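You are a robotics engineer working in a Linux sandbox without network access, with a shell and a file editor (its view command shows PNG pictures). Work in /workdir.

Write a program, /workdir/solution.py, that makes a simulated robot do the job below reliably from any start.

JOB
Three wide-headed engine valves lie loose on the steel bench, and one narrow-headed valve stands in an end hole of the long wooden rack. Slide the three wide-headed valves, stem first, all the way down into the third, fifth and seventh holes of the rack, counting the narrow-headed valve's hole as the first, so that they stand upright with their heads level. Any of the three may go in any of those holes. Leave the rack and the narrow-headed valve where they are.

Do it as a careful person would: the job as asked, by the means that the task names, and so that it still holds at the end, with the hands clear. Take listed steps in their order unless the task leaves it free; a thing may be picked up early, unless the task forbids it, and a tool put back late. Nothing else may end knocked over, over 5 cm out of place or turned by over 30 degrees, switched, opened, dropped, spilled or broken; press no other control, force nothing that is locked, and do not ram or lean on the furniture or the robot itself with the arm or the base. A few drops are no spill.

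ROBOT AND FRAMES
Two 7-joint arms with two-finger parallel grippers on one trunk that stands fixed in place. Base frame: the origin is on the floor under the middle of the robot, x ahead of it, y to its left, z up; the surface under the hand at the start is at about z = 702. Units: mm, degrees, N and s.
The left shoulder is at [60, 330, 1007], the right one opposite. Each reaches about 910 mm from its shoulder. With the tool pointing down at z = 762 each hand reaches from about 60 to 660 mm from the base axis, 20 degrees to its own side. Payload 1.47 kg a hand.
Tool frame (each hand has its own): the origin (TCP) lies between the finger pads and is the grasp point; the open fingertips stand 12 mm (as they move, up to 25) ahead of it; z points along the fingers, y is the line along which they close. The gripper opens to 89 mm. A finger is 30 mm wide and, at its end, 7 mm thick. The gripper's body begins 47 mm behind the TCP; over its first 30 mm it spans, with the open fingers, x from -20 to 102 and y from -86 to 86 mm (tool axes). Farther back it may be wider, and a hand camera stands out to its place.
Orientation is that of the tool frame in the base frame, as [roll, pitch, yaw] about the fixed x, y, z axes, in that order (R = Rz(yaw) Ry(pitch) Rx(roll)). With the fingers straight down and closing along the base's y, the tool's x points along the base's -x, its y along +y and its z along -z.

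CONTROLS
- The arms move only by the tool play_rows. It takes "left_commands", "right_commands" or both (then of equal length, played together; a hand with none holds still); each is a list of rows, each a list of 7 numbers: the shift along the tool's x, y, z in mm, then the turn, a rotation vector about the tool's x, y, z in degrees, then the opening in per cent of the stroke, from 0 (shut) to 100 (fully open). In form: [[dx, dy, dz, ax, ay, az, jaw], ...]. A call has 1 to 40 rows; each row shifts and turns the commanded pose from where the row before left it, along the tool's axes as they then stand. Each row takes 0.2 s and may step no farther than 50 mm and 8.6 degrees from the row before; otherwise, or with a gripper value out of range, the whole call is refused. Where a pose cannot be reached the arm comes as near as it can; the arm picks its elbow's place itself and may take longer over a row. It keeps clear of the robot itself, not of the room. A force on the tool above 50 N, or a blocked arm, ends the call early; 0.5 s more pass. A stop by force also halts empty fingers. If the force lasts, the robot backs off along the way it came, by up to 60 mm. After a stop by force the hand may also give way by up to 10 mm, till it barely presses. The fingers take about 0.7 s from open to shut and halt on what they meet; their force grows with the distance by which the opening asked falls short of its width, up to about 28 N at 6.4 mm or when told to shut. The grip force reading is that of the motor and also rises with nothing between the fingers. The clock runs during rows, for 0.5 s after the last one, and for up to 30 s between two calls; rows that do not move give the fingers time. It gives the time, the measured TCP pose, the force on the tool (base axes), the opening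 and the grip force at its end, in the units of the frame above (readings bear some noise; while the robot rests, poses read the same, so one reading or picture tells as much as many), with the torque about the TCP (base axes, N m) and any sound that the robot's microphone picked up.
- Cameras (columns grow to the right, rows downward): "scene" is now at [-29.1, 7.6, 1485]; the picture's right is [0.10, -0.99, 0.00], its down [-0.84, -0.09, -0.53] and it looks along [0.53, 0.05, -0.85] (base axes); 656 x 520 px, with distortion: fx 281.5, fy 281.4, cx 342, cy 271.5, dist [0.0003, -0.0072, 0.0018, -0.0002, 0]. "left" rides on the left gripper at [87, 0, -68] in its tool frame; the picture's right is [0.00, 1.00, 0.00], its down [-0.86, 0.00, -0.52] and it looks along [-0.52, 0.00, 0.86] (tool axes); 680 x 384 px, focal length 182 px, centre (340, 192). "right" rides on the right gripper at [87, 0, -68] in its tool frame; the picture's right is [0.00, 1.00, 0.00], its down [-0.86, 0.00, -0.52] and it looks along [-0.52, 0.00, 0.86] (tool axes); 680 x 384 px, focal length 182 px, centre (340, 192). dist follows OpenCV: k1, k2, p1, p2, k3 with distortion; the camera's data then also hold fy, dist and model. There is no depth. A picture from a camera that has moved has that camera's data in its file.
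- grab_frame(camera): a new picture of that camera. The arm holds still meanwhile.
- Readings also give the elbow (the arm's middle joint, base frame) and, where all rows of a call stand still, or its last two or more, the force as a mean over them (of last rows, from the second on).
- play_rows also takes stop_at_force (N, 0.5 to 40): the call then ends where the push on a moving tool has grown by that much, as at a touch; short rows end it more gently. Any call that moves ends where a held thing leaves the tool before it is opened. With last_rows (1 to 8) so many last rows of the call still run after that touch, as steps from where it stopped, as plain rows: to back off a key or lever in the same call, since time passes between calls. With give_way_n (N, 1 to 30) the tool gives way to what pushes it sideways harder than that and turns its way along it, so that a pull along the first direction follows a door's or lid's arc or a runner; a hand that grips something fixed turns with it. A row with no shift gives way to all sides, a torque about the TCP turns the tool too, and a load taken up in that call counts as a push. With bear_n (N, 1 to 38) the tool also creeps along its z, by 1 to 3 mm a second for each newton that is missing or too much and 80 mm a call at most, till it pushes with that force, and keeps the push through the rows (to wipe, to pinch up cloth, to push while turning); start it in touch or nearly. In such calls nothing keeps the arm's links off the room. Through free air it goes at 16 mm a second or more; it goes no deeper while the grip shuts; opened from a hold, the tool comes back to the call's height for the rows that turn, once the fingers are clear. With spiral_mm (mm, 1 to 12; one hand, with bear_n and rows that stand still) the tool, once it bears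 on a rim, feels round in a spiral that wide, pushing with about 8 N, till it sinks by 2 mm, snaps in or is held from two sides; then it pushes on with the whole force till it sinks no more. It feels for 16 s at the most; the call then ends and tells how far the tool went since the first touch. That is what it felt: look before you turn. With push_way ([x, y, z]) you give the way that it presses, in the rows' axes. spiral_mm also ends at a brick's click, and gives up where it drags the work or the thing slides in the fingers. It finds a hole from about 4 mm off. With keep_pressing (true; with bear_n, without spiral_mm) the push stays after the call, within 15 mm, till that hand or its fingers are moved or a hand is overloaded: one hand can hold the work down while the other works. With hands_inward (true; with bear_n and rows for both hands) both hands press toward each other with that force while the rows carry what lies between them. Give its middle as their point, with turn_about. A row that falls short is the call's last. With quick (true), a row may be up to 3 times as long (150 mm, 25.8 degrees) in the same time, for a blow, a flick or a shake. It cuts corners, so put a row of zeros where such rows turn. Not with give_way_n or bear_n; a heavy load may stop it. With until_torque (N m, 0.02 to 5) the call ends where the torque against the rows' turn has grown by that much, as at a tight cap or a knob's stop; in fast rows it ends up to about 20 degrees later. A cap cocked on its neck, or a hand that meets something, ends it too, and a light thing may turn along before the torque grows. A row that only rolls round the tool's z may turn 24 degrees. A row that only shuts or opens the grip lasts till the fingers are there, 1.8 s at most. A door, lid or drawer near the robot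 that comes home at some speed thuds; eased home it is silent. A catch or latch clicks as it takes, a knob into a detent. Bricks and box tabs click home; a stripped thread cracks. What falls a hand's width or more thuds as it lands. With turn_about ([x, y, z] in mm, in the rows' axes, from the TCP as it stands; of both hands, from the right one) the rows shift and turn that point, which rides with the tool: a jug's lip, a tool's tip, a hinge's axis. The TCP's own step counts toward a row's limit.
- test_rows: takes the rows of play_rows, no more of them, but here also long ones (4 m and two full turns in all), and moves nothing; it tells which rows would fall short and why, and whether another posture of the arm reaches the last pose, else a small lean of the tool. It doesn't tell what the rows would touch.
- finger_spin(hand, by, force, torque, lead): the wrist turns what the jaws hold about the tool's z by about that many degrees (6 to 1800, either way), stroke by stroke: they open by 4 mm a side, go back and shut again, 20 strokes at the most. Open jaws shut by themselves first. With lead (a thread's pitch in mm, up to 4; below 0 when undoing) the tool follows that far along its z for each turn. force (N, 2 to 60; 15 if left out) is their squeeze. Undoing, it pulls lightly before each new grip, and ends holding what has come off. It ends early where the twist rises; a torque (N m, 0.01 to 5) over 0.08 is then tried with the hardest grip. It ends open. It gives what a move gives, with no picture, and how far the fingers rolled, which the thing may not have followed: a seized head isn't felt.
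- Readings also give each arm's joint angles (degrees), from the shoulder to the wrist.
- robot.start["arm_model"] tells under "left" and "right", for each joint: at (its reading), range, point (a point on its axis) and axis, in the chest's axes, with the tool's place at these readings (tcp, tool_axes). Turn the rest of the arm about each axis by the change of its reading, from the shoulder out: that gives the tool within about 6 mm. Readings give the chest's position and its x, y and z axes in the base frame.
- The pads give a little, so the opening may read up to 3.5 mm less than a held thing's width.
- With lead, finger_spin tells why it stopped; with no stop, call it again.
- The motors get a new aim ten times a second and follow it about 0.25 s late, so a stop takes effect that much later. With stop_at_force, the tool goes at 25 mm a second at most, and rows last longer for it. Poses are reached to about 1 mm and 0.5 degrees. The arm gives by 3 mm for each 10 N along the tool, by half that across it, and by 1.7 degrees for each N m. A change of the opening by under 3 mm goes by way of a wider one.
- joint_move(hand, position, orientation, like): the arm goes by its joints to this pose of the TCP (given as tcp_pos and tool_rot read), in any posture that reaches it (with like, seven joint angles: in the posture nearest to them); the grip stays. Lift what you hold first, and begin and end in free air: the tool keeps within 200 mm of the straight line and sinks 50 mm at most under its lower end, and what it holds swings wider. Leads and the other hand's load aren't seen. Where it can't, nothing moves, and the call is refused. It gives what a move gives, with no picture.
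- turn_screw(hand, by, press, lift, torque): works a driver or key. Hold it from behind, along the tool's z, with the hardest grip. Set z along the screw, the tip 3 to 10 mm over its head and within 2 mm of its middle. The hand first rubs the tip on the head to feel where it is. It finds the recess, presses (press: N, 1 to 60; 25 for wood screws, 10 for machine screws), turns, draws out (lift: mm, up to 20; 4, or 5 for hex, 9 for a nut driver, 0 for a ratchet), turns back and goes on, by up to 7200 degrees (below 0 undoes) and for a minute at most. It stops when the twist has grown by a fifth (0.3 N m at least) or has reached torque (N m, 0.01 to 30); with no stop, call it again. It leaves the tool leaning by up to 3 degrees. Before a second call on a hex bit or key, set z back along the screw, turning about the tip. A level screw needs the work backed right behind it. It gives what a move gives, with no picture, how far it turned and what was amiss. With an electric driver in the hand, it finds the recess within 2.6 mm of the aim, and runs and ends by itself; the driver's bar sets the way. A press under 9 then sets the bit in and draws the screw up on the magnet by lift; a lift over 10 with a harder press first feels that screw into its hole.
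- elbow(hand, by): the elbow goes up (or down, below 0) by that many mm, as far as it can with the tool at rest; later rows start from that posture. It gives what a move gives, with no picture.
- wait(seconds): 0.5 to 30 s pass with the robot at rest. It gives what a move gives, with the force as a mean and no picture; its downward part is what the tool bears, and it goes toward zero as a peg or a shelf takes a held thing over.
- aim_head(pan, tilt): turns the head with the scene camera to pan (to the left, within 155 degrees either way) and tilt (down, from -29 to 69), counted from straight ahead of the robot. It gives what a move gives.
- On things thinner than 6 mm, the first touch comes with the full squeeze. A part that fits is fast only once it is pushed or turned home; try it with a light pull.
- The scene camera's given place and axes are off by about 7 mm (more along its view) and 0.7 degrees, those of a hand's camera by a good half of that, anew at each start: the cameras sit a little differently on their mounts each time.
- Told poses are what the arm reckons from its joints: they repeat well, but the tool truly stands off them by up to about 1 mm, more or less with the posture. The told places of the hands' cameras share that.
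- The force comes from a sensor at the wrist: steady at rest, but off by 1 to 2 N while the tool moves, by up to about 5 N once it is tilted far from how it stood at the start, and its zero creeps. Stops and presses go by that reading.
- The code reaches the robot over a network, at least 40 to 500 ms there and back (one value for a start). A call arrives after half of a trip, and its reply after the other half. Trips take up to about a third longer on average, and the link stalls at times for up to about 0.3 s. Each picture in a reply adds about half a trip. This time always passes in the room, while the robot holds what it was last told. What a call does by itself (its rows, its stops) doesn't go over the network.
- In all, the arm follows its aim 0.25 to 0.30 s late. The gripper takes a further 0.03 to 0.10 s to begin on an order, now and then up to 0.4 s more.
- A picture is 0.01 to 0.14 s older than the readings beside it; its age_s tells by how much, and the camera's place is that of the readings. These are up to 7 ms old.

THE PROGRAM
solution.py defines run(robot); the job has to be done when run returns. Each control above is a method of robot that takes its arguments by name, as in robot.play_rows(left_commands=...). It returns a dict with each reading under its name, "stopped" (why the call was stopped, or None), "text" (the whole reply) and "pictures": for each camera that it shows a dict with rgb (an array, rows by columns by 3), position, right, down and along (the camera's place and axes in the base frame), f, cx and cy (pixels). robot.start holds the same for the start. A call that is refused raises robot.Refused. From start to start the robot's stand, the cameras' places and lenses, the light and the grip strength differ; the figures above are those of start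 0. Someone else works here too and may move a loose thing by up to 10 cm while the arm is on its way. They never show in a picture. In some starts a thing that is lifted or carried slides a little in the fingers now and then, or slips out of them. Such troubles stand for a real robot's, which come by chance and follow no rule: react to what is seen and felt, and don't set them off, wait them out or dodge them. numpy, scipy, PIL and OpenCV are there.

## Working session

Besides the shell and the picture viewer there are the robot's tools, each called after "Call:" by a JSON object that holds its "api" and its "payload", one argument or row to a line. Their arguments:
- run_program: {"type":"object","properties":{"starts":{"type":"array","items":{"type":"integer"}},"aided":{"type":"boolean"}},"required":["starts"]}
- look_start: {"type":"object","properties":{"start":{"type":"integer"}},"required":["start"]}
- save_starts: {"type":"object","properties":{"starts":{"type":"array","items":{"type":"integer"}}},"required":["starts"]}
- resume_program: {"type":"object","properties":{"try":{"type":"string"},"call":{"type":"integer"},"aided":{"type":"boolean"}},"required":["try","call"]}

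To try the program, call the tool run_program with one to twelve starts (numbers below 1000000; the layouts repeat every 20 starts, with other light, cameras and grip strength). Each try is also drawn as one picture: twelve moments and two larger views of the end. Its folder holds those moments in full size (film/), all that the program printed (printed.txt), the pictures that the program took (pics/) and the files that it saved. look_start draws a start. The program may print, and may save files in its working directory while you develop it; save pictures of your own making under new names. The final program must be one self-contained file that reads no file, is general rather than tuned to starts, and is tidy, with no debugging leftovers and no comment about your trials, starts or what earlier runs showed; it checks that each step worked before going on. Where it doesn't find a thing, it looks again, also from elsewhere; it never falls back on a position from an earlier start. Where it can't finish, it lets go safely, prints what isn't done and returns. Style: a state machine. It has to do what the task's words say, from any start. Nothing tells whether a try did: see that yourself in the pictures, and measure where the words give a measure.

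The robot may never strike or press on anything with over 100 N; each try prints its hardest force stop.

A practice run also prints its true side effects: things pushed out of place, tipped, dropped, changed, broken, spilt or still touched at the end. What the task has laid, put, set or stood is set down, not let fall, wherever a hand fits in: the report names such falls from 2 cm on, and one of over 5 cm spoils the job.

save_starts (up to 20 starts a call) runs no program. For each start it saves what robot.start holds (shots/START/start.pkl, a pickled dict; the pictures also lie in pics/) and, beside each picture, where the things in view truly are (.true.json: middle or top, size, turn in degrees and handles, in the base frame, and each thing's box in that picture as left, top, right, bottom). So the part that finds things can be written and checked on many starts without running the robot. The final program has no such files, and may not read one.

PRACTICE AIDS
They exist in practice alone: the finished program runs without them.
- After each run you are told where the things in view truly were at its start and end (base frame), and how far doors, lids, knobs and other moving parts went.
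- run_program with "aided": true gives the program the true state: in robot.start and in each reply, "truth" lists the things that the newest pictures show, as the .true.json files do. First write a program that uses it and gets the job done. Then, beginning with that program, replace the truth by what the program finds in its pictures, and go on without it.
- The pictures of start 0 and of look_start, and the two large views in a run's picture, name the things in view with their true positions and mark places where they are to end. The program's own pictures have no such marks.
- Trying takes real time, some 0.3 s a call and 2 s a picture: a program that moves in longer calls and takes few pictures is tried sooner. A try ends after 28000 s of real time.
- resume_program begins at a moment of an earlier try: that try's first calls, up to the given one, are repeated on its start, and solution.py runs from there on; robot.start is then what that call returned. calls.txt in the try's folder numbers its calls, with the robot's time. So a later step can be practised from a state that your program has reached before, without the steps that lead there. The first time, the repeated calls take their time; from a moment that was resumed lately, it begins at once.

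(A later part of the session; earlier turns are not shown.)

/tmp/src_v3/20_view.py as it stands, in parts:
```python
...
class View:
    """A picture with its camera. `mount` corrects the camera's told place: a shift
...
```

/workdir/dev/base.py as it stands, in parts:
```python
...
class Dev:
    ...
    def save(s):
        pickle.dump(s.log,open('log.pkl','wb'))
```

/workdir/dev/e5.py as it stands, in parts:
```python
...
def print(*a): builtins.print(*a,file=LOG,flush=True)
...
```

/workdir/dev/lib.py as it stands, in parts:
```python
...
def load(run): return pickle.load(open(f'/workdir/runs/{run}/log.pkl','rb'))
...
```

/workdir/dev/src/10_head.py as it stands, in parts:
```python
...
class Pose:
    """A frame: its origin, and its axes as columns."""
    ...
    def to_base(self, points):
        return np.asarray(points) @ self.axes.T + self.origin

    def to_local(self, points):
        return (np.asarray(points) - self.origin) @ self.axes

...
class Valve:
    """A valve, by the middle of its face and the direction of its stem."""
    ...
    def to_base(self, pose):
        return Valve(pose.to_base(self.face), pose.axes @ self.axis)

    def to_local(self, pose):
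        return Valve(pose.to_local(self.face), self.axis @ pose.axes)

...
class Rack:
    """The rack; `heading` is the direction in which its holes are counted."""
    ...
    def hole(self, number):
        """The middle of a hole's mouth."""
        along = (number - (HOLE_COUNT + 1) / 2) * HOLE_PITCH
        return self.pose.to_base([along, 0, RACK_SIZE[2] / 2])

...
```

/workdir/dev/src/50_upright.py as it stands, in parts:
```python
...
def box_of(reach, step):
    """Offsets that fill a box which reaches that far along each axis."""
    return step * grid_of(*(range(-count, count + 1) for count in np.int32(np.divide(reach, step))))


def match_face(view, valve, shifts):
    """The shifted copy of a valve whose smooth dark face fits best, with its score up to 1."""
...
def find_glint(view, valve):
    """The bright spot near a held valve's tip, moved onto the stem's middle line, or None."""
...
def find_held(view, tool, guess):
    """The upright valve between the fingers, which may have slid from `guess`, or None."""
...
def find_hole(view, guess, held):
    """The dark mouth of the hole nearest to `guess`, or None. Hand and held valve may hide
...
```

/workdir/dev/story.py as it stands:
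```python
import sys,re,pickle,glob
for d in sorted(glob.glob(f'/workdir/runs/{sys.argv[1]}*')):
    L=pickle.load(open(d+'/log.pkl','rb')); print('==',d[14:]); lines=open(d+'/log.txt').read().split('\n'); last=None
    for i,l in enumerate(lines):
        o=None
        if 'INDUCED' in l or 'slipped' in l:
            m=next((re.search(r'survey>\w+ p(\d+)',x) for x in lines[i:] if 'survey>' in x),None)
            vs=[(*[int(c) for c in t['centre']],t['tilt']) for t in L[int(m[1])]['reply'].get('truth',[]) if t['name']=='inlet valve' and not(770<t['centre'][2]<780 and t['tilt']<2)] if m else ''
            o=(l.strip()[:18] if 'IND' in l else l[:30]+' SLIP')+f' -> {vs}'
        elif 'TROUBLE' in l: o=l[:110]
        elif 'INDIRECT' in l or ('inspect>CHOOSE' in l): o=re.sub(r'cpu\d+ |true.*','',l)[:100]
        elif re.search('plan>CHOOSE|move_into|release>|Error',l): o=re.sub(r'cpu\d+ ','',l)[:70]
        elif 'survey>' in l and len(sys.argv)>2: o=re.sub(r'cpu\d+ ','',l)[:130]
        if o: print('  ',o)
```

```bash
cd /workdir/dev; python3 story.py 024 ; cut -c1-200 ../runs/024_start108/log.txt | grep -v "test:" | head -150
```

```text
== 024_start106
   77 release>SURVEY p10-10 
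   127 release>RESEAT p18-18 
   146 release>RESEAT p22-22 
   170 release>SURVEY p26-26 
   232 turn_upright TROUBLE the v SLIP -> []
   288 release>SURVEY p41-41 
== 024_start107
   60 turn_upright TROUBLE the va SLIP -> []
   124 release>SURVEY p14-14 
   184 release>SURVEY p22-22 
   272 align TROUBLE the tip could not be brought over the hole pics 31-37
   277 recover TROUBLE the valve  SLIP -> []
   344 release>SURVEY p45-45 
== 024_start108
   70 carry TROUBLE the valve sli SLIP -> []
   126 inspect>CHOOSE p13-12 [ 576.3 -241.8] h-74 t83 direct roll 0 jaw 36.0 hole 7 
   150 turn_upright TROUBLE the v SLIP -> []
   229 turn_upright TROUBLE the v SLIP -> []
   331 release>SURVEY p33-33 
   382 inspect>CHOOSE p39-38 [ 576.8 -241.8] h-74 t83 direct roll 12 jaw 22 hole 5 
   409 turn_upright TROUBLE the v SLIP -> []
   478 turn_upright TROUBLE the v SLIP -> []
   583 release>SURVEY p59-59 
   722 inspect TROUBLE the arm was stopped on its way pics 74-73
   794 inspect TROUBLE the valve is no longer where it was seen pics 80-80
   867 inspect TROUBLE the valve is no longer where it was seen pics 87-87
   937 inspect TROUBLE the arm was stopped on its way pics 94-93
   1004 inspect TROUBLE the arm was stopped on its way pics 100-99
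   1071 inspect TROUBLE the arm was stopped on its way pics 106-105
   1138 inspect TROUBLE the arm was stopped on its way pics 112-111
   1206 inspect TROUBLE the arm was stopped on its way pics 118-117
   1273 inspect TROUBLE the valve is no longer where it was seen pics 124-124
   1343 inspect TROUBLE the valve is no longer where it was seen pics 131-131
== 024_start109
   79 release>SURVEY p11-11 
   133 release>SURVEY p19-19 
   216 release>SURVEY p31-31 
== 024_start110
   88 release>SURVEY p11-11 
   148 release>SURVEY p19-19 
   238 release>SURVEY p31-31 
== 024_start111
   81 release>RESEAT p11-11 
   107 release>SURVEY p15-15 
   159 release>RESEAT p23-23 
   180 release>RESEAT p27-27 
   205 release>SURVEY p31-31 
   290 release>SURVEY p43-43 
14 locate>CALIBRATE p0-0 cpu0 
30 calibrate>SURVEY p1-3 cpu1 left rack 479.7 -2.3 269.9 701.9 mount [-1.4  1.2 -6.6 -0.2 -0.1  0.1]
34 survey>CHOOSE p4-4 cpu4 filled [] lying [355.7 118. ]h2 [355.8   0.1]h4 [ 355.8 -122.4]h3
48 inspect>PLAN p5-5 cpu2 [ 352.5 -123.1] h2 t83 direct roll 0 jaw 36.0 hole 7 
59 take>RAISE p6-6 cpu0 face [35.8  0.   2.3] tip [-94.1   0.   19.2] mid [ 352.4 -123.2  716.6] tilt 82.7 
66 turn_upright>CARRY p7-6 cpu0  J [  50   37   30  132 -121   91  158]
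   stop: stopped in row 10 (left hand): the held thing left the tool; the commanded pose is now the [432.4, -119.3, 878.8] [3.5, 2.2, 0.9]
70 carry TROUBLE the valve slipped out of the fingers pics 7-7
76 recover>SURVEY p8-7 cpu0 
120 survey>CHOOSE p8-12 cpu20 filled [] lying [355.9 116.6]h2 [353.8  -2.4]h4 [ 576.3 -241.8]h-74
   REFUSED joint_move it found no way there; nothing moved
126 inspect>CHOOSE p13-12 cpu0 [ 576.3 -241.8] h-74 t83 direct roll 0 jaw 36.0 hole 7 
133 inspect>PLAN p13-13 cpu2 [353.   -3.7] h2 t83 direct roll 0 jaw 36.0 hole 7 
144 take>RAISE p14-14 cpu0 face [35.8  0.   3.2] tip [-94.1   0.   20.1] mid [353.   -3.7 716.7] tilt 82.7 
   stop: stopped in row 27 (left hand): the held thing left the tool; the commanded pose is now the [343.7, -48.8, 787.4] [2.0, 2.8, 0.6]
150 turn_upright TROUBLE the valve slipped out of the fingers pics 15-14
153 recover>SURVEY p15-14 cpu0 
198 survey>CHOOSE p15-19 cpu22 filled [] lying [414.    8.9]h99 [354.9 118.1]h2 [ 576.9 -241.1]h-74
213 inspect>PLAN p20-20 cpu2 [414.5   9. ] h99 t83 direct roll 12 jaw 22 hole 7 
224 take>RAISE p21-21 cpu0 face [34.8 -0.   7.1] tip [-95.2   0.   23.3] mid [414.3   9.3 715.8] tilt 83.1 
   stop: stopped in row 22 (left hand): the held thing left the tool; the commanded pose is now the [340.8, -49.2, 791.6] [1.9, 2.2, 1.2]
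229 turn_upright TROUBLE the valve slipped out of the fingers pics 22-21
232 recover>SURVEY p22-21 cpu0 
276 survey>CHOOSE p22-26 cpu20 filled [] lying [415.3  -7.3]h87 [355.3 117.4]h2 [ 576.9 -241.8]h-74
289 inspect>PLAN p27-27 cpu2 [416.1  -8. ] h87 t83 direct roll 12 jaw 22 hole 7 
300 take>RAISE p28-28 cpu0 face [35.6 -0.   6.7] tip [-94.5   0.   22. ] mid [416.6  -7.8 716.9] tilt 83.1 
306 turn_upright>CARRY p29-28 cpu0  J [  24   43   52  146 -131  106  157]
310 carry>ALIGN p29-29 cpu0 face [34.4  0.   8.8] tip [-95.7  -0.5  23.5] mid [ 479.7 -122.4  841.6] tilt 0.1 
313 align>INSERT p30-31 cpu0 face [33.8  0.1  8.9] tip [-96.4  -0.4  23.2] mid [ 478.3 -121.7  842.9] tilt 0.2  mouth [ 478.2 -121.4] off [-1.4  0.9]
   stop: stopped in row 28 (left hand): the force on the tool changed by as much as was asked; the  [466.3, -118.4, 807.6] [1.9, 2.0, 1.2]
321 insert>RELEASE p32-32 cpu0 face [34.   0.2  8.8] tip [-96.2  -0.5  22.6] mid [ 478.2 -121.4  775. ] tilt 0.2  J [  21   50   43  125 -146   92  147]
331 release>SURVEY p33-33 cpu0 
376 survey>CHOOSE p34-38 cpu21 filled [7] lying [356.1 117.6]h2 [ 576.8 -241.8]h-74
   REFUSED joint_move it found no way there; nothing moved
382 inspect>CHOOSE p39-38 cpu0 [ 576.8 -241.8] h-74 t83 direct roll 12 jaw 22 hole 5 
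390 inspect>PLAN p39-39 cpu2 [352.3 116. ] h2 t83 direct roll 0 jaw 36.0 hole 5 
401 take>RAISE p40-40 cpu0 face [34.9  0.   2.9] tip [-95.    0.   19.5] mid [353.3 115.8 716.7] tilt 82.7 
   stop: stopped in row 34 (left hand): the held thing left the tool; the commanded pose is now the [344.7, -48.6, 812.9] [1.9, 1.5, 0.4]
409 turn_upright TROUBLE the valve slipped out of the fingers pics 41-40
411 recover>SURVEY p41-40 cpu0 
451 survey>CHOOSE p41-45 cpu16 filled [7] lying [339.3 -22.7]h71 [ 576.6 -241.6]h-74
465 inspect>PLAN p46-46 cpu2 [340.  -22.3] h71 t83 direct roll 0 jaw 36.0 hole 5 
476 take>RAISE p47-47 cpu0 face [36.4  0.   3.6] tip [-93.5   0.   20.2] mid [340.3 -22.4 716.7] tilt 82.7 
   stop: stopped in row 7 (left hand): the held thing left the tool; the commanded pose is now the  [348.1, -51.6, 745.1] [0.4, 0.8, 0.5]
478 turn_upright TROUBLE the valve slipped out of the fingers pics 48-47
480 recover>SURVEY p48-47 cpu0 
525 survey>CHOOSE p48-52 cpu24 filled [7] lying [387.6 -28. ]h89 [ 576.8 -241.8]h-74
541 inspect>PLAN p53-53 cpu2 [387.1 -28.2] h88 t83 direct roll 0 jaw 36.0 hole 5 
552 take>RAISE p54-54 cpu0 face [35.8  0.   3.5] tip [-94.1   0.   20.4] mid [387.  -28.1 716.5] tilt 82.7 
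558 turn_upright>CARRY p55-54 cpu0  J [  24   43   52  146 -132  106  156]
563 carry>ALIGN p55-55 cpu0 face [34.4  0.1  5.7] tip [-95.8  -0.4  20.6] mid [479.7 -26.4 841.8] tilt 0.4 
565 align>INSERT p56-57 cpu0 face [34.  -0.1  6.1] tip [-96.2  -0.7  20.9] mid [478.2 -25.5 842.5] tilt 0.3  mouth [478.1 -25.4] off [-1.5  0.9]
   stop: stopped in row 27 (left hand): the force on the tool changed by as much as was asked; the  [469.0, -23.4, 808.3] [2.3, 2.0, 0.9]
573 insert>RELEASE p58-58 cpu0 face [33.1  0.1  6. ] tip [-97.1  -1.1  20.3] mid [478.3 -25.6 775. ] tilt 0.2  J [  10   41   43  141 -151   92  154]
583 release>SURVEY p59-59 cpu0 
631 survey>CHOOSE p60-64 cpu24 filled [5, 7] lying [ 576.9 -241.8]h-74
640 choose>CALIBRATE p65-64 cpu0 
657 calibrate>SURVEY p65-67 cpu1 right rack 480.3 -2.4 270.3 700.9 mount [-0.8  1.   3.3  0.1  0.  -0.1]
708 survey>CHOOSE p68-73 cpu26 filled [5, 7] lying [ 577.8 -242.1]h-75
   stop: stopped in row 6 (right hand): the force on the tool passed its limit at 56 N (the reading [593.4, -206.0, 855.6] [0.5, -0.4, 4.9]
722 inspect TROUBLE the arm was stopped on its way pics 74-73
724 recover>SURVEY p74-73 cpu0 
779 survey>CHOOSE p74-79 cpu28 filled [5, 7] lying [ 578.1 -242.5]h-75
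794 inspect TROUBLE the valve is no longer where it was seen pics 80-80
799 recover>SURVEY p81-80 cpu0 
854 survey>CHOOSE p81-86 cpu27 filled [5, 7] lying [ 578.1 -242.2]h-75
867 inspect TROUBLE the valve is no longer where it was seen pics 87-87
873 recover>SURVEY p88-87 cpu0 
923 survey>CHOOSE p88-93 cpu24 filled [5, 7] lying [ 578.8 -242.1]h-74
   stop: stopped in row 5 (right hand): the force on the tool passed its limit at 50 N (the reading [588.7, -208.2, 855.0] [0.6, -0.3, 3.5]
937 inspect TROUBLE the arm was stopped on its way pics 94-93
939 recover>SURVEY p94-93 cpu0 
990 survey>CHOOSE p94-99 cpu24 filled [5, 7] lying [ 577.9 -241.7]h-75
   stop: stopped in row 6 (right hand): the force on the tool passed its limit at 69 N (the reading [593.5, -205.0, 855.2] [0.5, 0.2, 5.8]
1004 inspect TROUBLE the arm was stopped on its way pics 100-99
1006 recover>SURVEY p100-99 cpu0 
1057 survey>CHOOSE p100-105 cpu22 filled [5, 7] lying [ 578.3 -242. ]h-75
   stop: stopped in row 6 (right hand): the force on the tool passed its limit at 63 N (the reading [594.4, -206.8, 855.2] [0.2, -0.7, 5.4]
1071 inspect TROUBLE the arm was stopped on its way pics 106-105
1073 recover>SURVEY p106-105 cpu0 
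1124 survey>CHOOSE p106-111 cpu25 filled [5, 7] lying [ 578.1 -241.9]h-74
   stop: stopped in row 5 (right hand): the force on the tool passed its limit at 50 N (the reading [588.2, -207.9, 855.2] [0.0, 0.7, 3.2]
1138 inspect TROUBLE the arm was stopped on its way pics 112-111
1139 recover>SURVEY p112-111 cpu0 
1192 survey>CHOOSE p112-117 cpu26 filled [5, 7] lying [ 578.3 -242.6]h-75
   stop: stopped in row 6 (right hand): the force on the tool passed its limit at 63 N (the reading [594.9, -206.5, 855.4] [-0.2, -0.1, 4.9]
1206 inspect TROUBLE the arm was stopped on its way pics 118-117
1208 recover>SURVEY p118-117 cpu0 
1261 survey>CHOOSE p118-123 cpu24 filled [5, 7] lying [ 579.2 -243. ]h-74
1273 inspect TROUBLE the valve is no longer where it was seen pics 124-124
1279 recover>SURVEY p125-124 cpu0 
1330 survey>CHOOSE p125-130 cpu23 filled [5, 7] lying [ 578.2 -242.8]h-75
1343 inspect TROUBLE the valve is no longer where it was seen pics 131-131
1348 recover>FINISH p132-131 cpu0 
```

View /workdir/runs/024_start108/film.png

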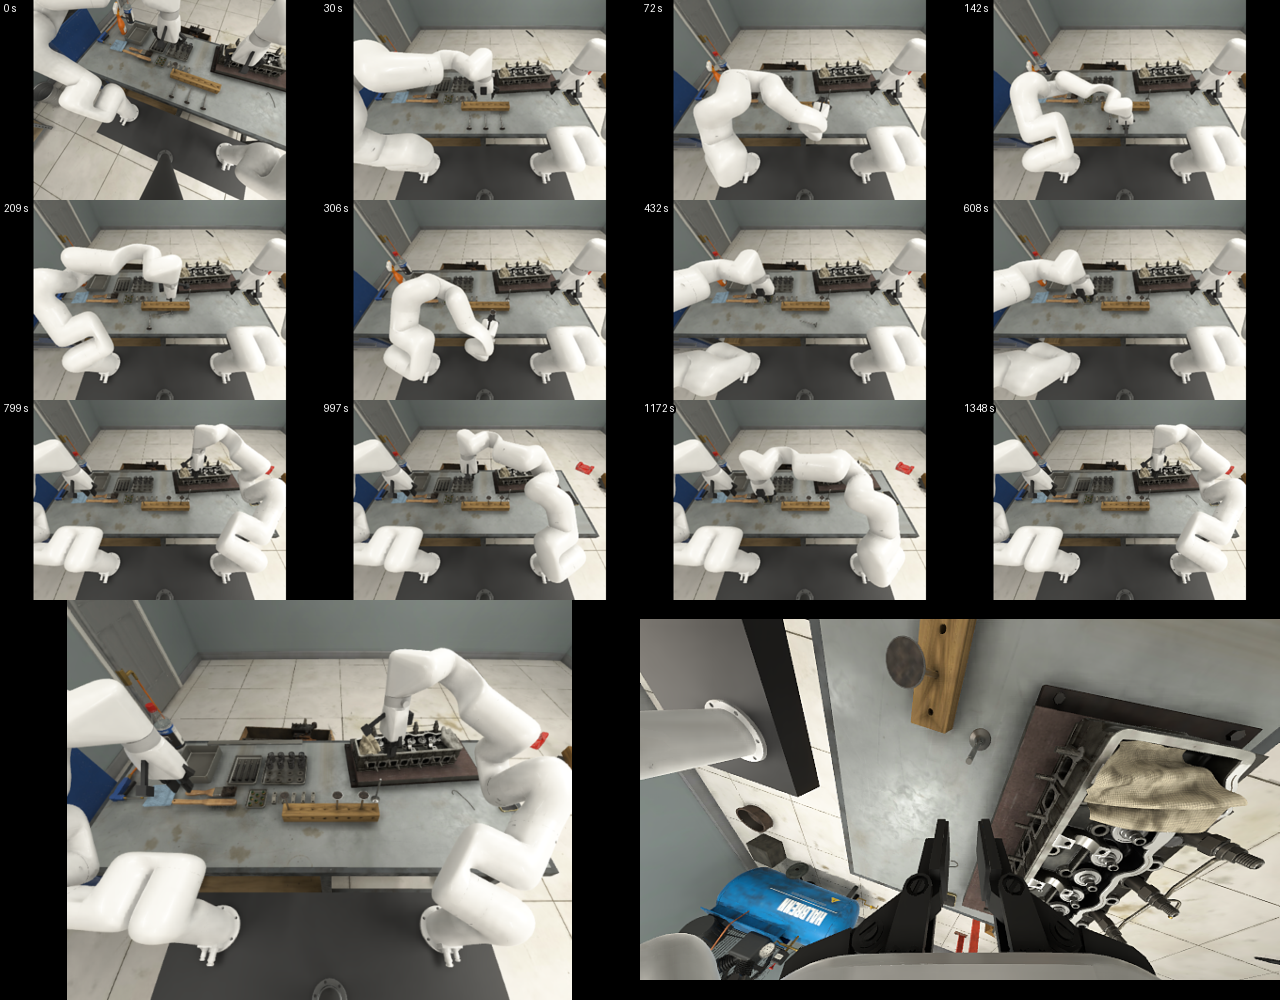

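```bash
cd /workdir/dev; cat v_close.py v_wide.py lib.py mont.py; grep -n "stop" ../runs/024_start108/calls.txt | head; grep -m2 "passed its limit" ../runs/024_start108/*.txt | cut -c1-600; ls ../runs/024_start108 ../runs/024_start108/film
```

```text
exec(open('/workdir/dev/lib.py').read())
from PIL import Image, ImageDraw
run=sys.argv[1]; P=load(run); ims=[]
for i in map(int,sys.argv[2:]):
    p=P[i]; v=View(p['pic'],p['mount'] if p['mount'] is not None else np.zeros(6),p['state'][p['cam']+'_opening'])
    r=Rack(*p['rack']); f=find_lying(v,r)
    t=[t for t in (p['reply'].get('truth') or []) if t['name']=='inlet valve' and t['tilt']>10]
    print(i,p['tag'],[(round(s,2),x.middle[:2].round(1),round(x.heading),round(x.tilt)) for s,x in f],[x['centre'] for x in t])
    im=Image.fromarray(p['pic']['rgb']).crop((140,0,540,300)).resize((800,600),Image.LANCZOS); d=ImageDraw.Draw(im)
    for s,x in f[:1]:
        for pts,_ in valve_outline(v,x):
            for q in v.project(pts): a,b=(q[0]-140+.5)*2,(q[1]+.5)*2; d.ellipse((a-1,b-1,a+1,b+1),fill='red')
    d.text((5,5),str(i),fill='yellow'); ims.append(im)
W=Image.new('RGB',(1600,600*((len(ims)+1)//2)))
for k,im in enumerate(ims): W.paste(im,(k%2*800,k//2*600))
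W.save('/tmp/o.png')
exec(open('/workdir/dev/lib.py').read())
from PIL import Image, ImageDraw
run=sys.argv[1]; P=load(run); ims=[]
for i in map(int,sys.argv[2:]):
    p=P[i]; v=View(p['pic'],p['mount'] if p['mount'] is not None else np.zeros(6),p['state'][p['cam']+'_opening'])
    r=Rack(*p['rack']); f=find_lying(v,r)
    t=[t for t in (p['reply'].get('truth') or []) if t['name']=='inlet valve' and t['tilt']>10]
    print(i,p['tag'],[(round(s,2),x.middle[:2].round(1),round(x.heading),round(x.tilt)) for s,x in f],[x['centre'] for x in t])
    im=Image.fromarray(p['pic']['rgb']).resize((800,452),Image.LANCZOS); d=ImageDraw.Draw(im)
    for s,x in f:
        for pts,_ in valve_outline(v,x):
            for q in v.project(pts): a,b=(q[0]+.5)*800/680,(q[1]+.5)*800/680; d.ellipse((a-1,b-1,a+1,b+1),fill='red')
    d.text((5,5),str(i),fill='yellow'); ims.append(im)
W=Image.new('RGB',(1600,452*((len(ims)+1)//2)))
for k,im in enumerate(ims): W.paste(im,(k%2*800,k//2*452))
W.save('/tmp/o.png')
import glob,pickle,sys
for f in sorted(glob.glob('/workdir/dev/src/*.py')): exec(compile(open(f).read(),f,'exec'))
np.set_printoptions(precision=2,suppress=True,linewidth=160)
def load(run): return pickle.load(open(f'/workdir/runs/{run}/log.pkl','rb'))
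def true_rack(truth):
    for t in truth:
        if t['name']=='wooden valve rack': return Rack(t['centre'][0],t['centre'][1],t['yaw']+90)
import sys
from PIL import Image
out=sys.argv[1]; cols=int(sys.argv[2]); sc=float(sys.argv[3]); fs=sys.argv[4:]
ims=[Image.open(f).convert('RGB') for f in fs]
ims=[i.resize((int(i.width*sc),int(i.height*sc)),Image.LANCZOS) for i in ims]
w=max(i.width for i in ims); h=max(i.height for i in ims)
W=Image.new('RGB',(w*cols,h*((len(ims)+cols-1)//cols)))
for k,i in enumerate(ims): W.paste(i,((k%cols)*w,(k//cols)*h))
W.save(out)
../runs/024_start108/log.txt:   stop: stopped in row 6 (right hand): the force on the tool passed its limit at 56 N (the reading [593.4, -206.0, 855.6] [0.5, -0.4, 4.9]
../runs/024_start108/log.txt:   stop: stopped in row 5 (right hand): the force on the tool passed its limit at 50 N (the reading [588.7, -208.2, 855.0] [0.6, -0.3, 3.5]
../runs/024_start108:
calls.txt
film
film.png
log.pkl
log.txt
pics
printed.txt
solution.py

../runs/024_start108/film:
00_0s.png
01_30s.png
02_72s.png
03_142s.png
04_209s.png
05_306s.png
06_432s.png
07_608s.png
08_799s.png
09_997s.png
10_1172s.png
11_1348s.png
```

```bash
cd /workdir/dev; python3 v_wide.py 024_start108 80 87 124 73
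```

```text
80 inspect [(np.float32(0.57), array([ 555.6, -243.8]), -104, 83)] []
87 inspect [(np.float32(0.57), array([ 555.2, -244.3]), -104, 83)] []
124 inspect [] []
73 survey [(np.float32(0.96), array([ 577.8, -242.1]), -75, 83), (np.float32(0.61), array([853.4, -72.5]), 178, 83), (np.float32(0.6), array([596.7, 359.3]), -178, 83), (np.float32(0.59), array([693.3, -97.2]), 11, 83), (np.float32(0.56), array([ 480.5, -124. ]), -89, 83)] []
```

View /tmp/o.png

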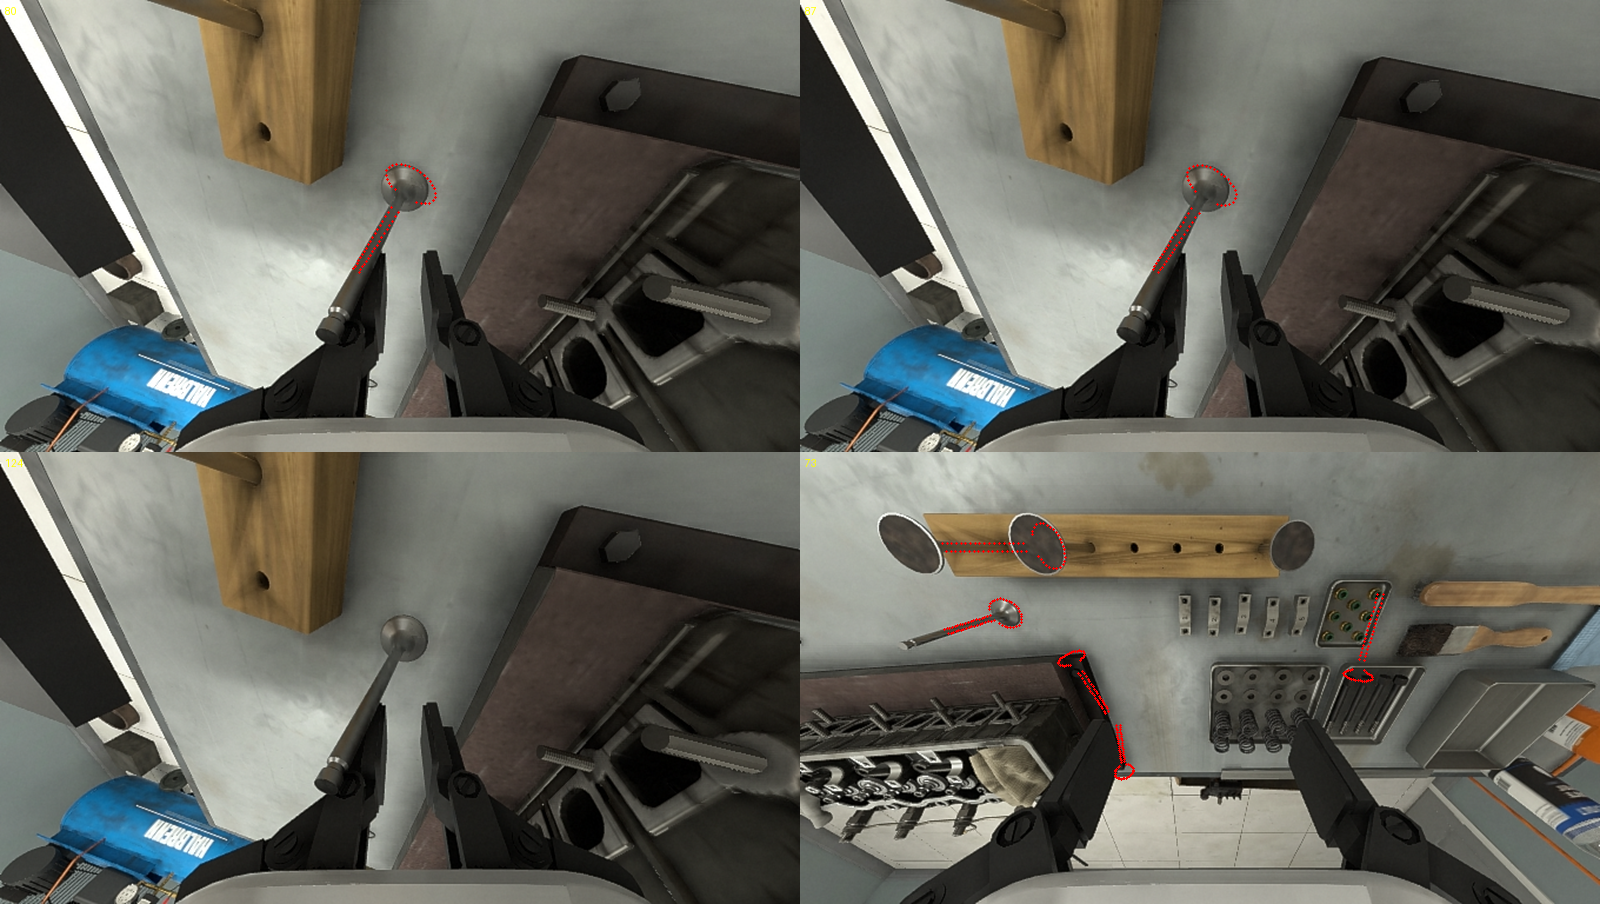

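```bash
cd /workdir/dev; sed -n '/^184 /,$p' ../runs/024_start107/log.txt | cut -c1-200; python3 - <<'E'
exec(open('/workdir/dev/lib.py').read())
from PIL import Image, ImageDraw
P=load('024_start107'); ims=[]
for i in range(30,38):
    p=P[i]; s=p['state']; c=p['cam']; v=View(p['pic'],p['mount'],s[c+'_opening'])
    tool=Pose(np.array(s[c+'_tcp_pos']),Rotation.from_euler('xyz',s[c+'_tool_rot'],degrees=True).as_matrix())
    held=Valve(*p['held']); r=Rack(*p['rack'])
    val=find_held(v,tool,held.to_base(tool)); m=find_hole(v,r.hole(p['number']),val or held.to_base(tool))
    print(i,p['tag'],tool.origin,val and (val.tip,round(val.tilt,1),val.to_local(tool).face),m,r.hole(p['number']))
    ims.append(Image.fromarray(p['pic']['rgb']).crop((240,60,440,384)).resize((400,648),Image.LANCZOS))
W=Image.new('RGB',(1600,1296))
for k,im in enumerate(ims): W.paste(im,(k%4*400,k//4*648))
W.save('/tmp/o.png')
E
```

```text
184 release>SURVEY p22-22 cpu0 
189 survey>CHOOSE p23-23 cpu4 filled [3, 5] lying [404.7 -72.1]h3
200 choose>CALIBRATE p24-23 cpu0 
216 calibrate>SURVEY p24-26 cpu1 left rack 529.1 48.5 270.6 702.5 mount [-1.3  4.2  2.1  0.2  0.1  0.1]
220 survey>CHOOSE p27-27 cpu4 filled [3, 5] lying [405.2 -73.7]h3
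234 inspect>PLAN p28-28 cpu2 [402.5 -71.7] h2 t83 direct roll 0 jaw 36.0 hole 7 
244 take>RAISE p29-29 cpu0 face [36.1  0.   2.6] tip [-93.8   0.   19.2] mid [402.5 -71.4 717.4] tilt 82.7 
252 turn_upright>CARRY p30-29 cpu0  J [  34   36   36  139 -131   91  159]
256 carry>ALIGN p30-30 cpu0 face [34.4  1.2  5.8] tip [-94.7  -1.2  27.6] mid [529.7 -71.3 841.9] tilt 0.3 
272 align TROUBLE the tip could not be brought over the hole pics 31-37
   stop: stopped in row 7 (left hand): the held thing left the tool; the commanded pose is now the  [388.6, -71.5, 876.1] [-0.1, 0.4, 0.6]
277 recover TROUBLE the valve slipped out of the fingers pics 38-37
279 recover>SURVEY p38-37 cpu0 
283 survey>CHOOSE p38-38 cpu3 filled [3, 5] lying [362.  -46.1]h-108
302 inspect>PLAN p39-39 cpu2 [363.1 -46.2] h-109 t83 direct roll 0 jaw 36.0 hole 7 
313 take>RAISE p40-40 cpu0 face [36.2  0.   3.5] tip [-93.6   0.   20.8] mid [363.1 -45.2 717.3] tilt 82.7 
320 turn_upright>CARRY p41-40 cpu0  J [  89   29  -19  141 -120   69  175]
324 carry>ALIGN p41-41 cpu0 face [35.1  0.2  5.3] tip [-94.9   0.5  20.9] mid [530.8 -71.4 842.7] tilt 0.1 
326 align>INSERT p42-43 cpu0 face [35.1  0.6  5.4] tip [-95.    0.9  21. ] mid [527.4 -73.2 843.1] tilt 0.1  mouth [527.7 -73.6] off [-2.6 -2.1]
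   stop: stopped in row 27 (right hand): the force on the tool changed by as much as was asked; the [518.6, -75.5, 808.1] [-0.6, 0.9, -0.1]
334 insert>RELEASE p44-44 cpu0 face [34.7  0.7  5.8] tip [-95.3  -0.   22. ] mid [527.4 -73.2 776.4] tilt 0.5  J [  34   27    4  146 -157   77  176]
344 release>SURVEY p45-45 cpu0 
348 survey>FINISH p46-46 cpu0 filled [3, 5, 7] lying 
30 carry [395.  -69.9 816.2] (array([410.56, -72.47, 718.8 ]), np.float64(2.8), array([34.43,  1.21,  5.75])) None [530.25 -71.48 752.5 ]
31 align [518.9 -67.7 874.4] (array([529.15, -72.01, 775.94]), np.float64(0.5), array([34.04,  1.47,  5.99])) [525.86 -74.64 752.5 ] [530.25 -71.48 752.5 ]
32 align [514.4 -70.9 876.2] None [525.54 -74.92 752.5 ] [530.25 -71.48 752.5 ]
33 align [514.7 -56.5 876. ] (array([521.64, -57.  , 778.59]), np.float64(2.0), array([34.84,  1.29,  5.45])) [525.71 -74.34 752.5 ] [530.25 -71.48 752.5 ]
34 align [515.5 -71.8 874.2] (array([528.26, -78.15, 776.22]), np.float64(1.8), array([34.04,  1.53,  6.32])) [525.29 -74.68 752.5 ] [530.25 -71.48 752.5 ]
35 align [514.2 -70.7 875.9] None [524.89 -74.   752.5 ] [530.25 -71.48 752.5 ]
36 align [504.3 -73.3 875.5] (array([513.11, -74.49, 778.29]), np.float64(1.1), array([34.96,  1.3 ,  5.31])) None [530.25 -71.48 752.5 ]
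37 align [515.1 -70.6 875.5] (array([528.58, -75.92, 777.15]), np.float64(1.5), array([33.84,  1.54,  6.5 ])) [524.97 -74.22 752.5 ] [530.25 -71.48 752.5 ]
```

View /tmp/o.png

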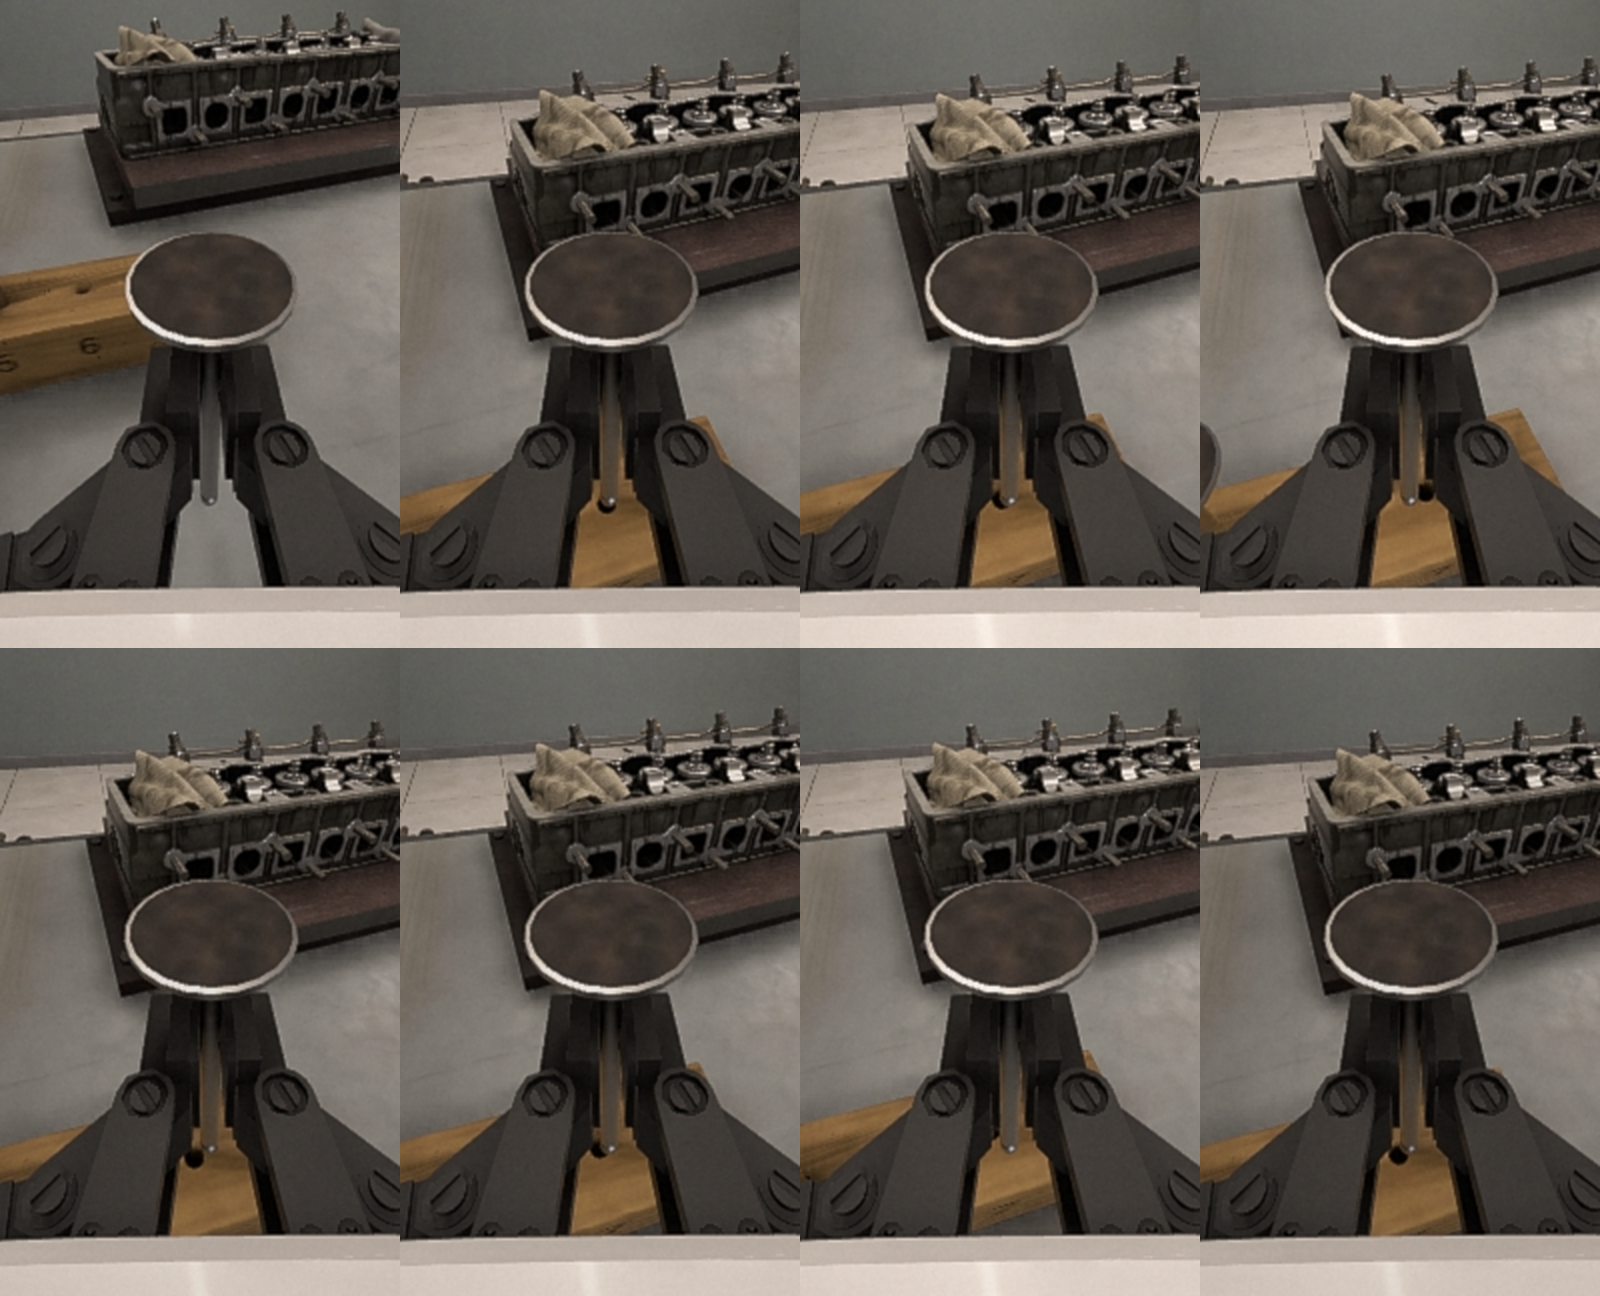

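```bash
cd /workdir/dev; cat v_fit.py; cat mk_held.py; cat t_face.py; python3 - <<'E'
exec(open('/workdir/dev/lib.py').read())
P=load('024_start107')
for i in range(30,38):
    p=P[i]; s=p['state']; c=p['cam']; v=View(p['pic'],p['mount'],s[c+'_opening'])
    tool=Pose(np.array(s[c+'_tcp_pos']),Rotation.from_euler('xyz',s[c+'_tool_rot'],degrees=True).as_matrix())
    held=Valve(*p['held']); r=Rack(*p['rack']); g=held.to_base(tool)
    val=find_held(v,tool,g); l=val and val.to_local(tool)
    print(i,find_glint(v,g),l and (l.face,l.tip), match_face(v,g,box_of((3,1.5,3),0.75)@tool.axes.T)[0])
E
```

```text
exec(open('/workdir/dev/lib.py').read())
from PIL import Image, ImageDraw
S=pickle.load(open('/workdir/dev/held.pkl','rb')); D={(p['run'],p['i']):p for p in S}
ims=[]
for a in sys.argv[1:]:
    run,i=a.split(':'); p=D[run,int(i)]
    c=p['cam']; v=View(p['pic'],p['mount'],p['state'][c+'_opening'])
    tool=Pose(np.array(p['state'][c+'_tcp_pos']),Rotation.from_euler('xyz',p['state'][c+'_tool_rot'],degrees=True).as_matrix())
    g=Valve(*p['held']).to_base(tool)
    ring=v.project(circle(g.face,g.axis,FACE_RADIUS,48)); n=outward(ring)
    found,st=steepest_rise(v.grey,ring,n,2.5)
    print(a,'median',np.median(v.grey),'\n',np.round(st).astype(int),'\n',np.round(np.sum((found-ring)*n,1),1))
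    x0,y0=285,165; K=7
    rgb=np.clip(p['pic']['rgb']*(140/np.median(v.grey)),0,255).astype(np.uint8)
    im=Image.fromarray(rgb).crop((x0,y0,x0+105,y0+90)).resize((105*K,90*K),Image.BICUBIC); d=ImageDraw.Draw(im)
    for q,s in zip(found,st):
        u,w=(q[0]-x0+.5)*K,(q[1]-y0+.5)*K; d.ellipse((u-2,w-2,u+2,w+2),fill='lime' if s>0.046*np.median(v.grey) else 'red')
    for q in ring:
        u,w=(q[0]-x0+.5)*K,(q[1]-y0+.5)*K; d.ellipse((u-1,w-1,u+1,w+1),fill='cyan')
    d.text((5,5),a,fill='yellow'); ims.append(im)
W=Image.new('RGB',(735*2,630*((len(ims)+1)//2)))
for k,im in enumerate(ims): W.paste(im,(k%2*735,k//2*630))
W.save('/tmp/o.png')
exec(open('/workdir/dev/lib.py').read())
import os
S=[]
for run in sorted(os.listdir('/workdir/runs')):
    f=f'/workdir/runs/{run}/log.pkl'
    if not os.path.exists(f): continue
    try: L=load(run)
    except Exception as e: print(run,'x'); continue
    if not isinstance(L,list): continue
    hold=0; prev=None
    for i,p in enumerate(L):
        if not isinstance(p,dict) or 'held' not in p: continue
        if p['tag'] in('take','release') : hold+=1
        if p['tag'] in ('carry','align','insert','release') and p['held'] is not None:
            S.append(dict(p,run=run,i=i,hold=(run,hold)))
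pickle.dump(S,open('/workdir/dev/held.pkl','wb'))
from collections import Counter
print(len(S),Counter(p['tag'] for p in S)); print(Counter(p['run'] for p in S))
"""held fit on real + cluttered pictures. usage: t_face.py [ref] """
exec(open('/workdir/dev/lib.py').read())
import time,os
S=[p for p in pickle.load(open('/workdir/dev/held.pkl','rb')) if p['tag'] in('carry','align') and p['mount'] is not None]
S=[p for k,p in enumerate(S) if not p['run'].startswith('009') or k%6==0]
def setup(p,rgb=None):
    c=p['cam']; pic=p['pic'] if rgb is None else dict(p['pic'],rgb=rgb)
    v=View(pic,p['mount'],p['state'][c+'_opening'])
    tool=Pose(np.array(p['state'][c+'_tcp_pos']),Rotation.from_euler('xyz',p['state'][c+'_tool_rot'],degrees=True).as_matrix())
    return v,tool,Valve(*p['held']).to_base(tool)
def clutter(p,v,f,rng):
    rings=np.vstack([circle(f.at(s),f.axis,r,64) for s,r in HEAD_PROFILE[:4]])
    px=v.project(rings); K=8
    m=np.zeros((384*K//2,680*K//2),np.uint8); cv2.fillConvexPoly(m,cv2.convexHull(np.round((px+.5)*K/2-.5).astype(np.int32)),255)
    m=blurred(cv2.resize(m,(680,384),interpolation=cv2.INTER_AREA).astype(np.float32)/255,0.5)
    m=np.maximum(m,1-v.clear); m[int(px[:,1].max())-8:]=1
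    c=v.project(f.face).astype(int); dark=cv2.blur(v.grey,(90,60))[35:120,60:620].copy()
    dark[:,200:360][55:]=999
    order=np.argsort(dark.ravel()); k=order[rng.integers(0,len(order)//8)]; r0,c0=np.unravel_index(k,dark.shape)
    bg=np.roll(v.rgb,(c[1]-r0-35,c[0]-c0-60),(0,1))
    r,q=c[1],c[0]; bg=np.clip(bg*(v.grey[r-8:r+8,q-15:q+15].mean()/np.percentile(bg[r-30:r+10,q-45:q+45],rng.uniform(10,45))),0,255)
    return (v.rgb*m[...,None]+bg*(1-m[...,None])).astype(np.uint8)
if __name__=='__main__':
    t=time.time(); R={}; Q=[]
    for p in S:
        v,tool,g=setup(p); f=find_held(v,tool,g); R[p['run'],p['i']]=f and f.to_local(tool); Q.append((SCORE,SHARE))
    print(len(S),'real; none:',[f'{k[0]}:{k[1]}' for k,f in R.items() if f is None],'%.2fs each'%((time.time()-t)/len(S)))
    print('score,share pct 0/2/10/50',np.percentile(Q,[0,2,10,50],axis=0).ravel())
    if 'ref' in sys.argv: pickle.dump({k:f and (f.face,f.axis) for k,f in R.items()},open('/tmp/ref_held.pkl','wb'))
    ref={k:f and Valve(*f) for k,f in pickle.load(open('/tmp/ref_held.pkl','rb')).items()}
    d=[(np.abs(f.tip-ref[k].tip).max(),k) for k,f in R.items() if f and ref[k]]
    print('vs ref',np.percentile([x[0] for x in d],[50,90,99]),[(round(x,1),f'{k[0]}:{k[1]}') for x,k in d if x>1.2])
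    J=[]
    for a,b in zip(S,S[1:]):
        fa,fb=R[a['run'],a['i']],R[b['run'],b['i']]
        if a['hold']==b['hold'] and b['i']==a['i']+1 and fa and fb: J.append((*np.abs(fa.tip-fb.tip),np.degrees(np.arccos(min(1,fa.axis@fb.axis))),f"{b['run']}:{b['i']}"))
    print('step to step tip xyz, angle 50/90:',np.percentile([j[:4] for j in J],[50,90],axis=0).ravel(),[(j[4],round(j[3],1)) for j in J if j[3]>1.0])
    rng=np.random.default_rng(0); E=[]; none=0; bad=[]
    for p in S[::2]:
        f=R[p['run'],p['i']]
        if not f: continue
        v,tool,g=setup(p); fb=f.to_base(tool); rgb=clutter(p,v,fb,rng); v2,_,_=setup(p,rgb)
        g=Valve(fb.face+tool.axes@(rng.normal(0,1,3)*(3,.5,3)),turn(tool.axes[:,1]*rng.normal(0,3))@fb.axis)
        h=find_held(v2,tool,g)
        if h is None: none+=1; bad.append(rgb); continue
        h=h.to_local(tool); E.append((*np.abs(h.tip-f.tip),np.degrees(np.arccos(min(1,h.axis@f.axis)))))
        if E[-1][3]>1: bad.append(rgb)
    E=np.array(E); print('clutter: none',none,'of',none+len(E),'err 50/90/100',np.percentile(E,[50,90,100],axis=0).ravel(),'angle>1:',(E[:,3]>1).sum())
    pickle.dump(bad,open('/tmp/bad.pkl','wb'))
30 [339.94 301.  ] (array([34.43,  1.21,  5.75]), array([-94.71,  -1.21,  27.62])) 1.0318043
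31 [340.13 301.04] (array([34.04,  1.47,  5.99]), array([-95.15,  -0.61,  27.64])) 0.773195
32 None None 0.75876284
33 [337.44 307.33] (array([34.84,  1.29,  5.45]), array([-94.97,  -3.19,  22.54])) 0.7860232
34 [340.06 302.68] (array([34.04,  1.53,  6.32]), array([-95.35,  -0.62,  26.67])) 0.90356475
35 None None 0.8190004
36 [338.02 306.11] (array([34.96,  1.3 ,  5.31]), array([-94.71,  -2.7 ,  23.5 ])) 0.79394823
37 [340.09 301.05] (array([33.84,  1.54,  6.5 ]), array([-95.35,  -0.59,  28.1 ])) 0.8465747
```

```bash
cd /workdir/dev; python3 - <<'E'
exec(open('/workdir/dev/lib.py').read())
from PIL import Image, ImageDraw
P=load('024_start107'); ims=[]
for i in range(30,38):
    p=P[i]
    ims.append(Image.fromarray(np.clip(p['pic']['rgb']*1.5,0,255).astype(np.uint8)).crop((325,285,355,320)).resize((390,455),Image.NEAREST))
    if i in (32,33): print(i); print(p['pic']['rgb'].mean(2)[303:314,335:351].astype(int), np.median(p['pic']['rgb'].mean(2)))
W=Image.new('RGB',(1600,920))
for k,im in enumerate(ims): W.paste(im,(k%4*400,k//4*460))
W.save('/tmp/o.png')
print(P[32]['pic']['cx'],P[32]['pic']['cy'])
E
```

```text
32
[[ 33  60  78  71  64  68  71  68  72  74  75  74  75  81  86  84]
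 [ 35  52  71  65  54  64  72  70  72  73  73  75  74  80  85  81]
 [ 34  45  56  41  38  62  74  71  71  75  74  74  76  80  84  83]
 [ 29  39  32  15  23  59  74  72  72  76  75  73  76  79  75  76]
 [ 30  29  19   5  16  61  76  74  71  74  73  72  77  81  68  67]
 [ 29  14   5   2  17  58  55  72  70  71  81  78  76  76  61  61]
 [ 36   9   1   1  19  62  51  57  60  83 141 127  83  65  61  67]
 [ 78  28   1   0   5  38  62  58  61 110 186 167  95  66  69  73]
 [105  52   8   2   2  17  52  63  65  87 132  97  71  76  78  76]
 [ 89  78  31   3   1   2  20  51  67  73  79  72  75  78  74  72]
 [ 92  94  63  36  12   3   5  26  43  71  81  81  80  78  72  70]] 101.33333333333333
33
[[ 33  59  83  83  81  68  69  68  72  71  74  72  73  83  39   4]
 [ 31  55  82  84  84  67  69  68  72  72  72  69  71  86  40   3]
 [ 31  58  84  88  91  69  70  70  72  72  72  69  71  85  40   3]
 [ 33  83  93  95  97  66  68  69  72  73  73  68  69  82  30   1]
 [ 42 109 103 102 102  67  68  72  71  72  72  66  71  87  30   0]
 [ 45 117 110 105 105  72  50  70  72  70  81  76  75  85  29   1]
 [ 57 120 110 103 104  91  51  55  63  84 143 130  87  75  43  15]
 [ 96 115 106 100 101 103  70  57  61 109 187 169  95  73  79  60]
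 [116 109 104 100 100 104  84  67  65  85 131  94  72  84  86  94]
 [114 104  99  97  96  96  93  80  71  71  78  73  83  92  85  90]
 [106 101  96  92  89  89  93  92  90  89  90  89  87  91  87  89]] 101.66666666666667
340.0 192.0
```

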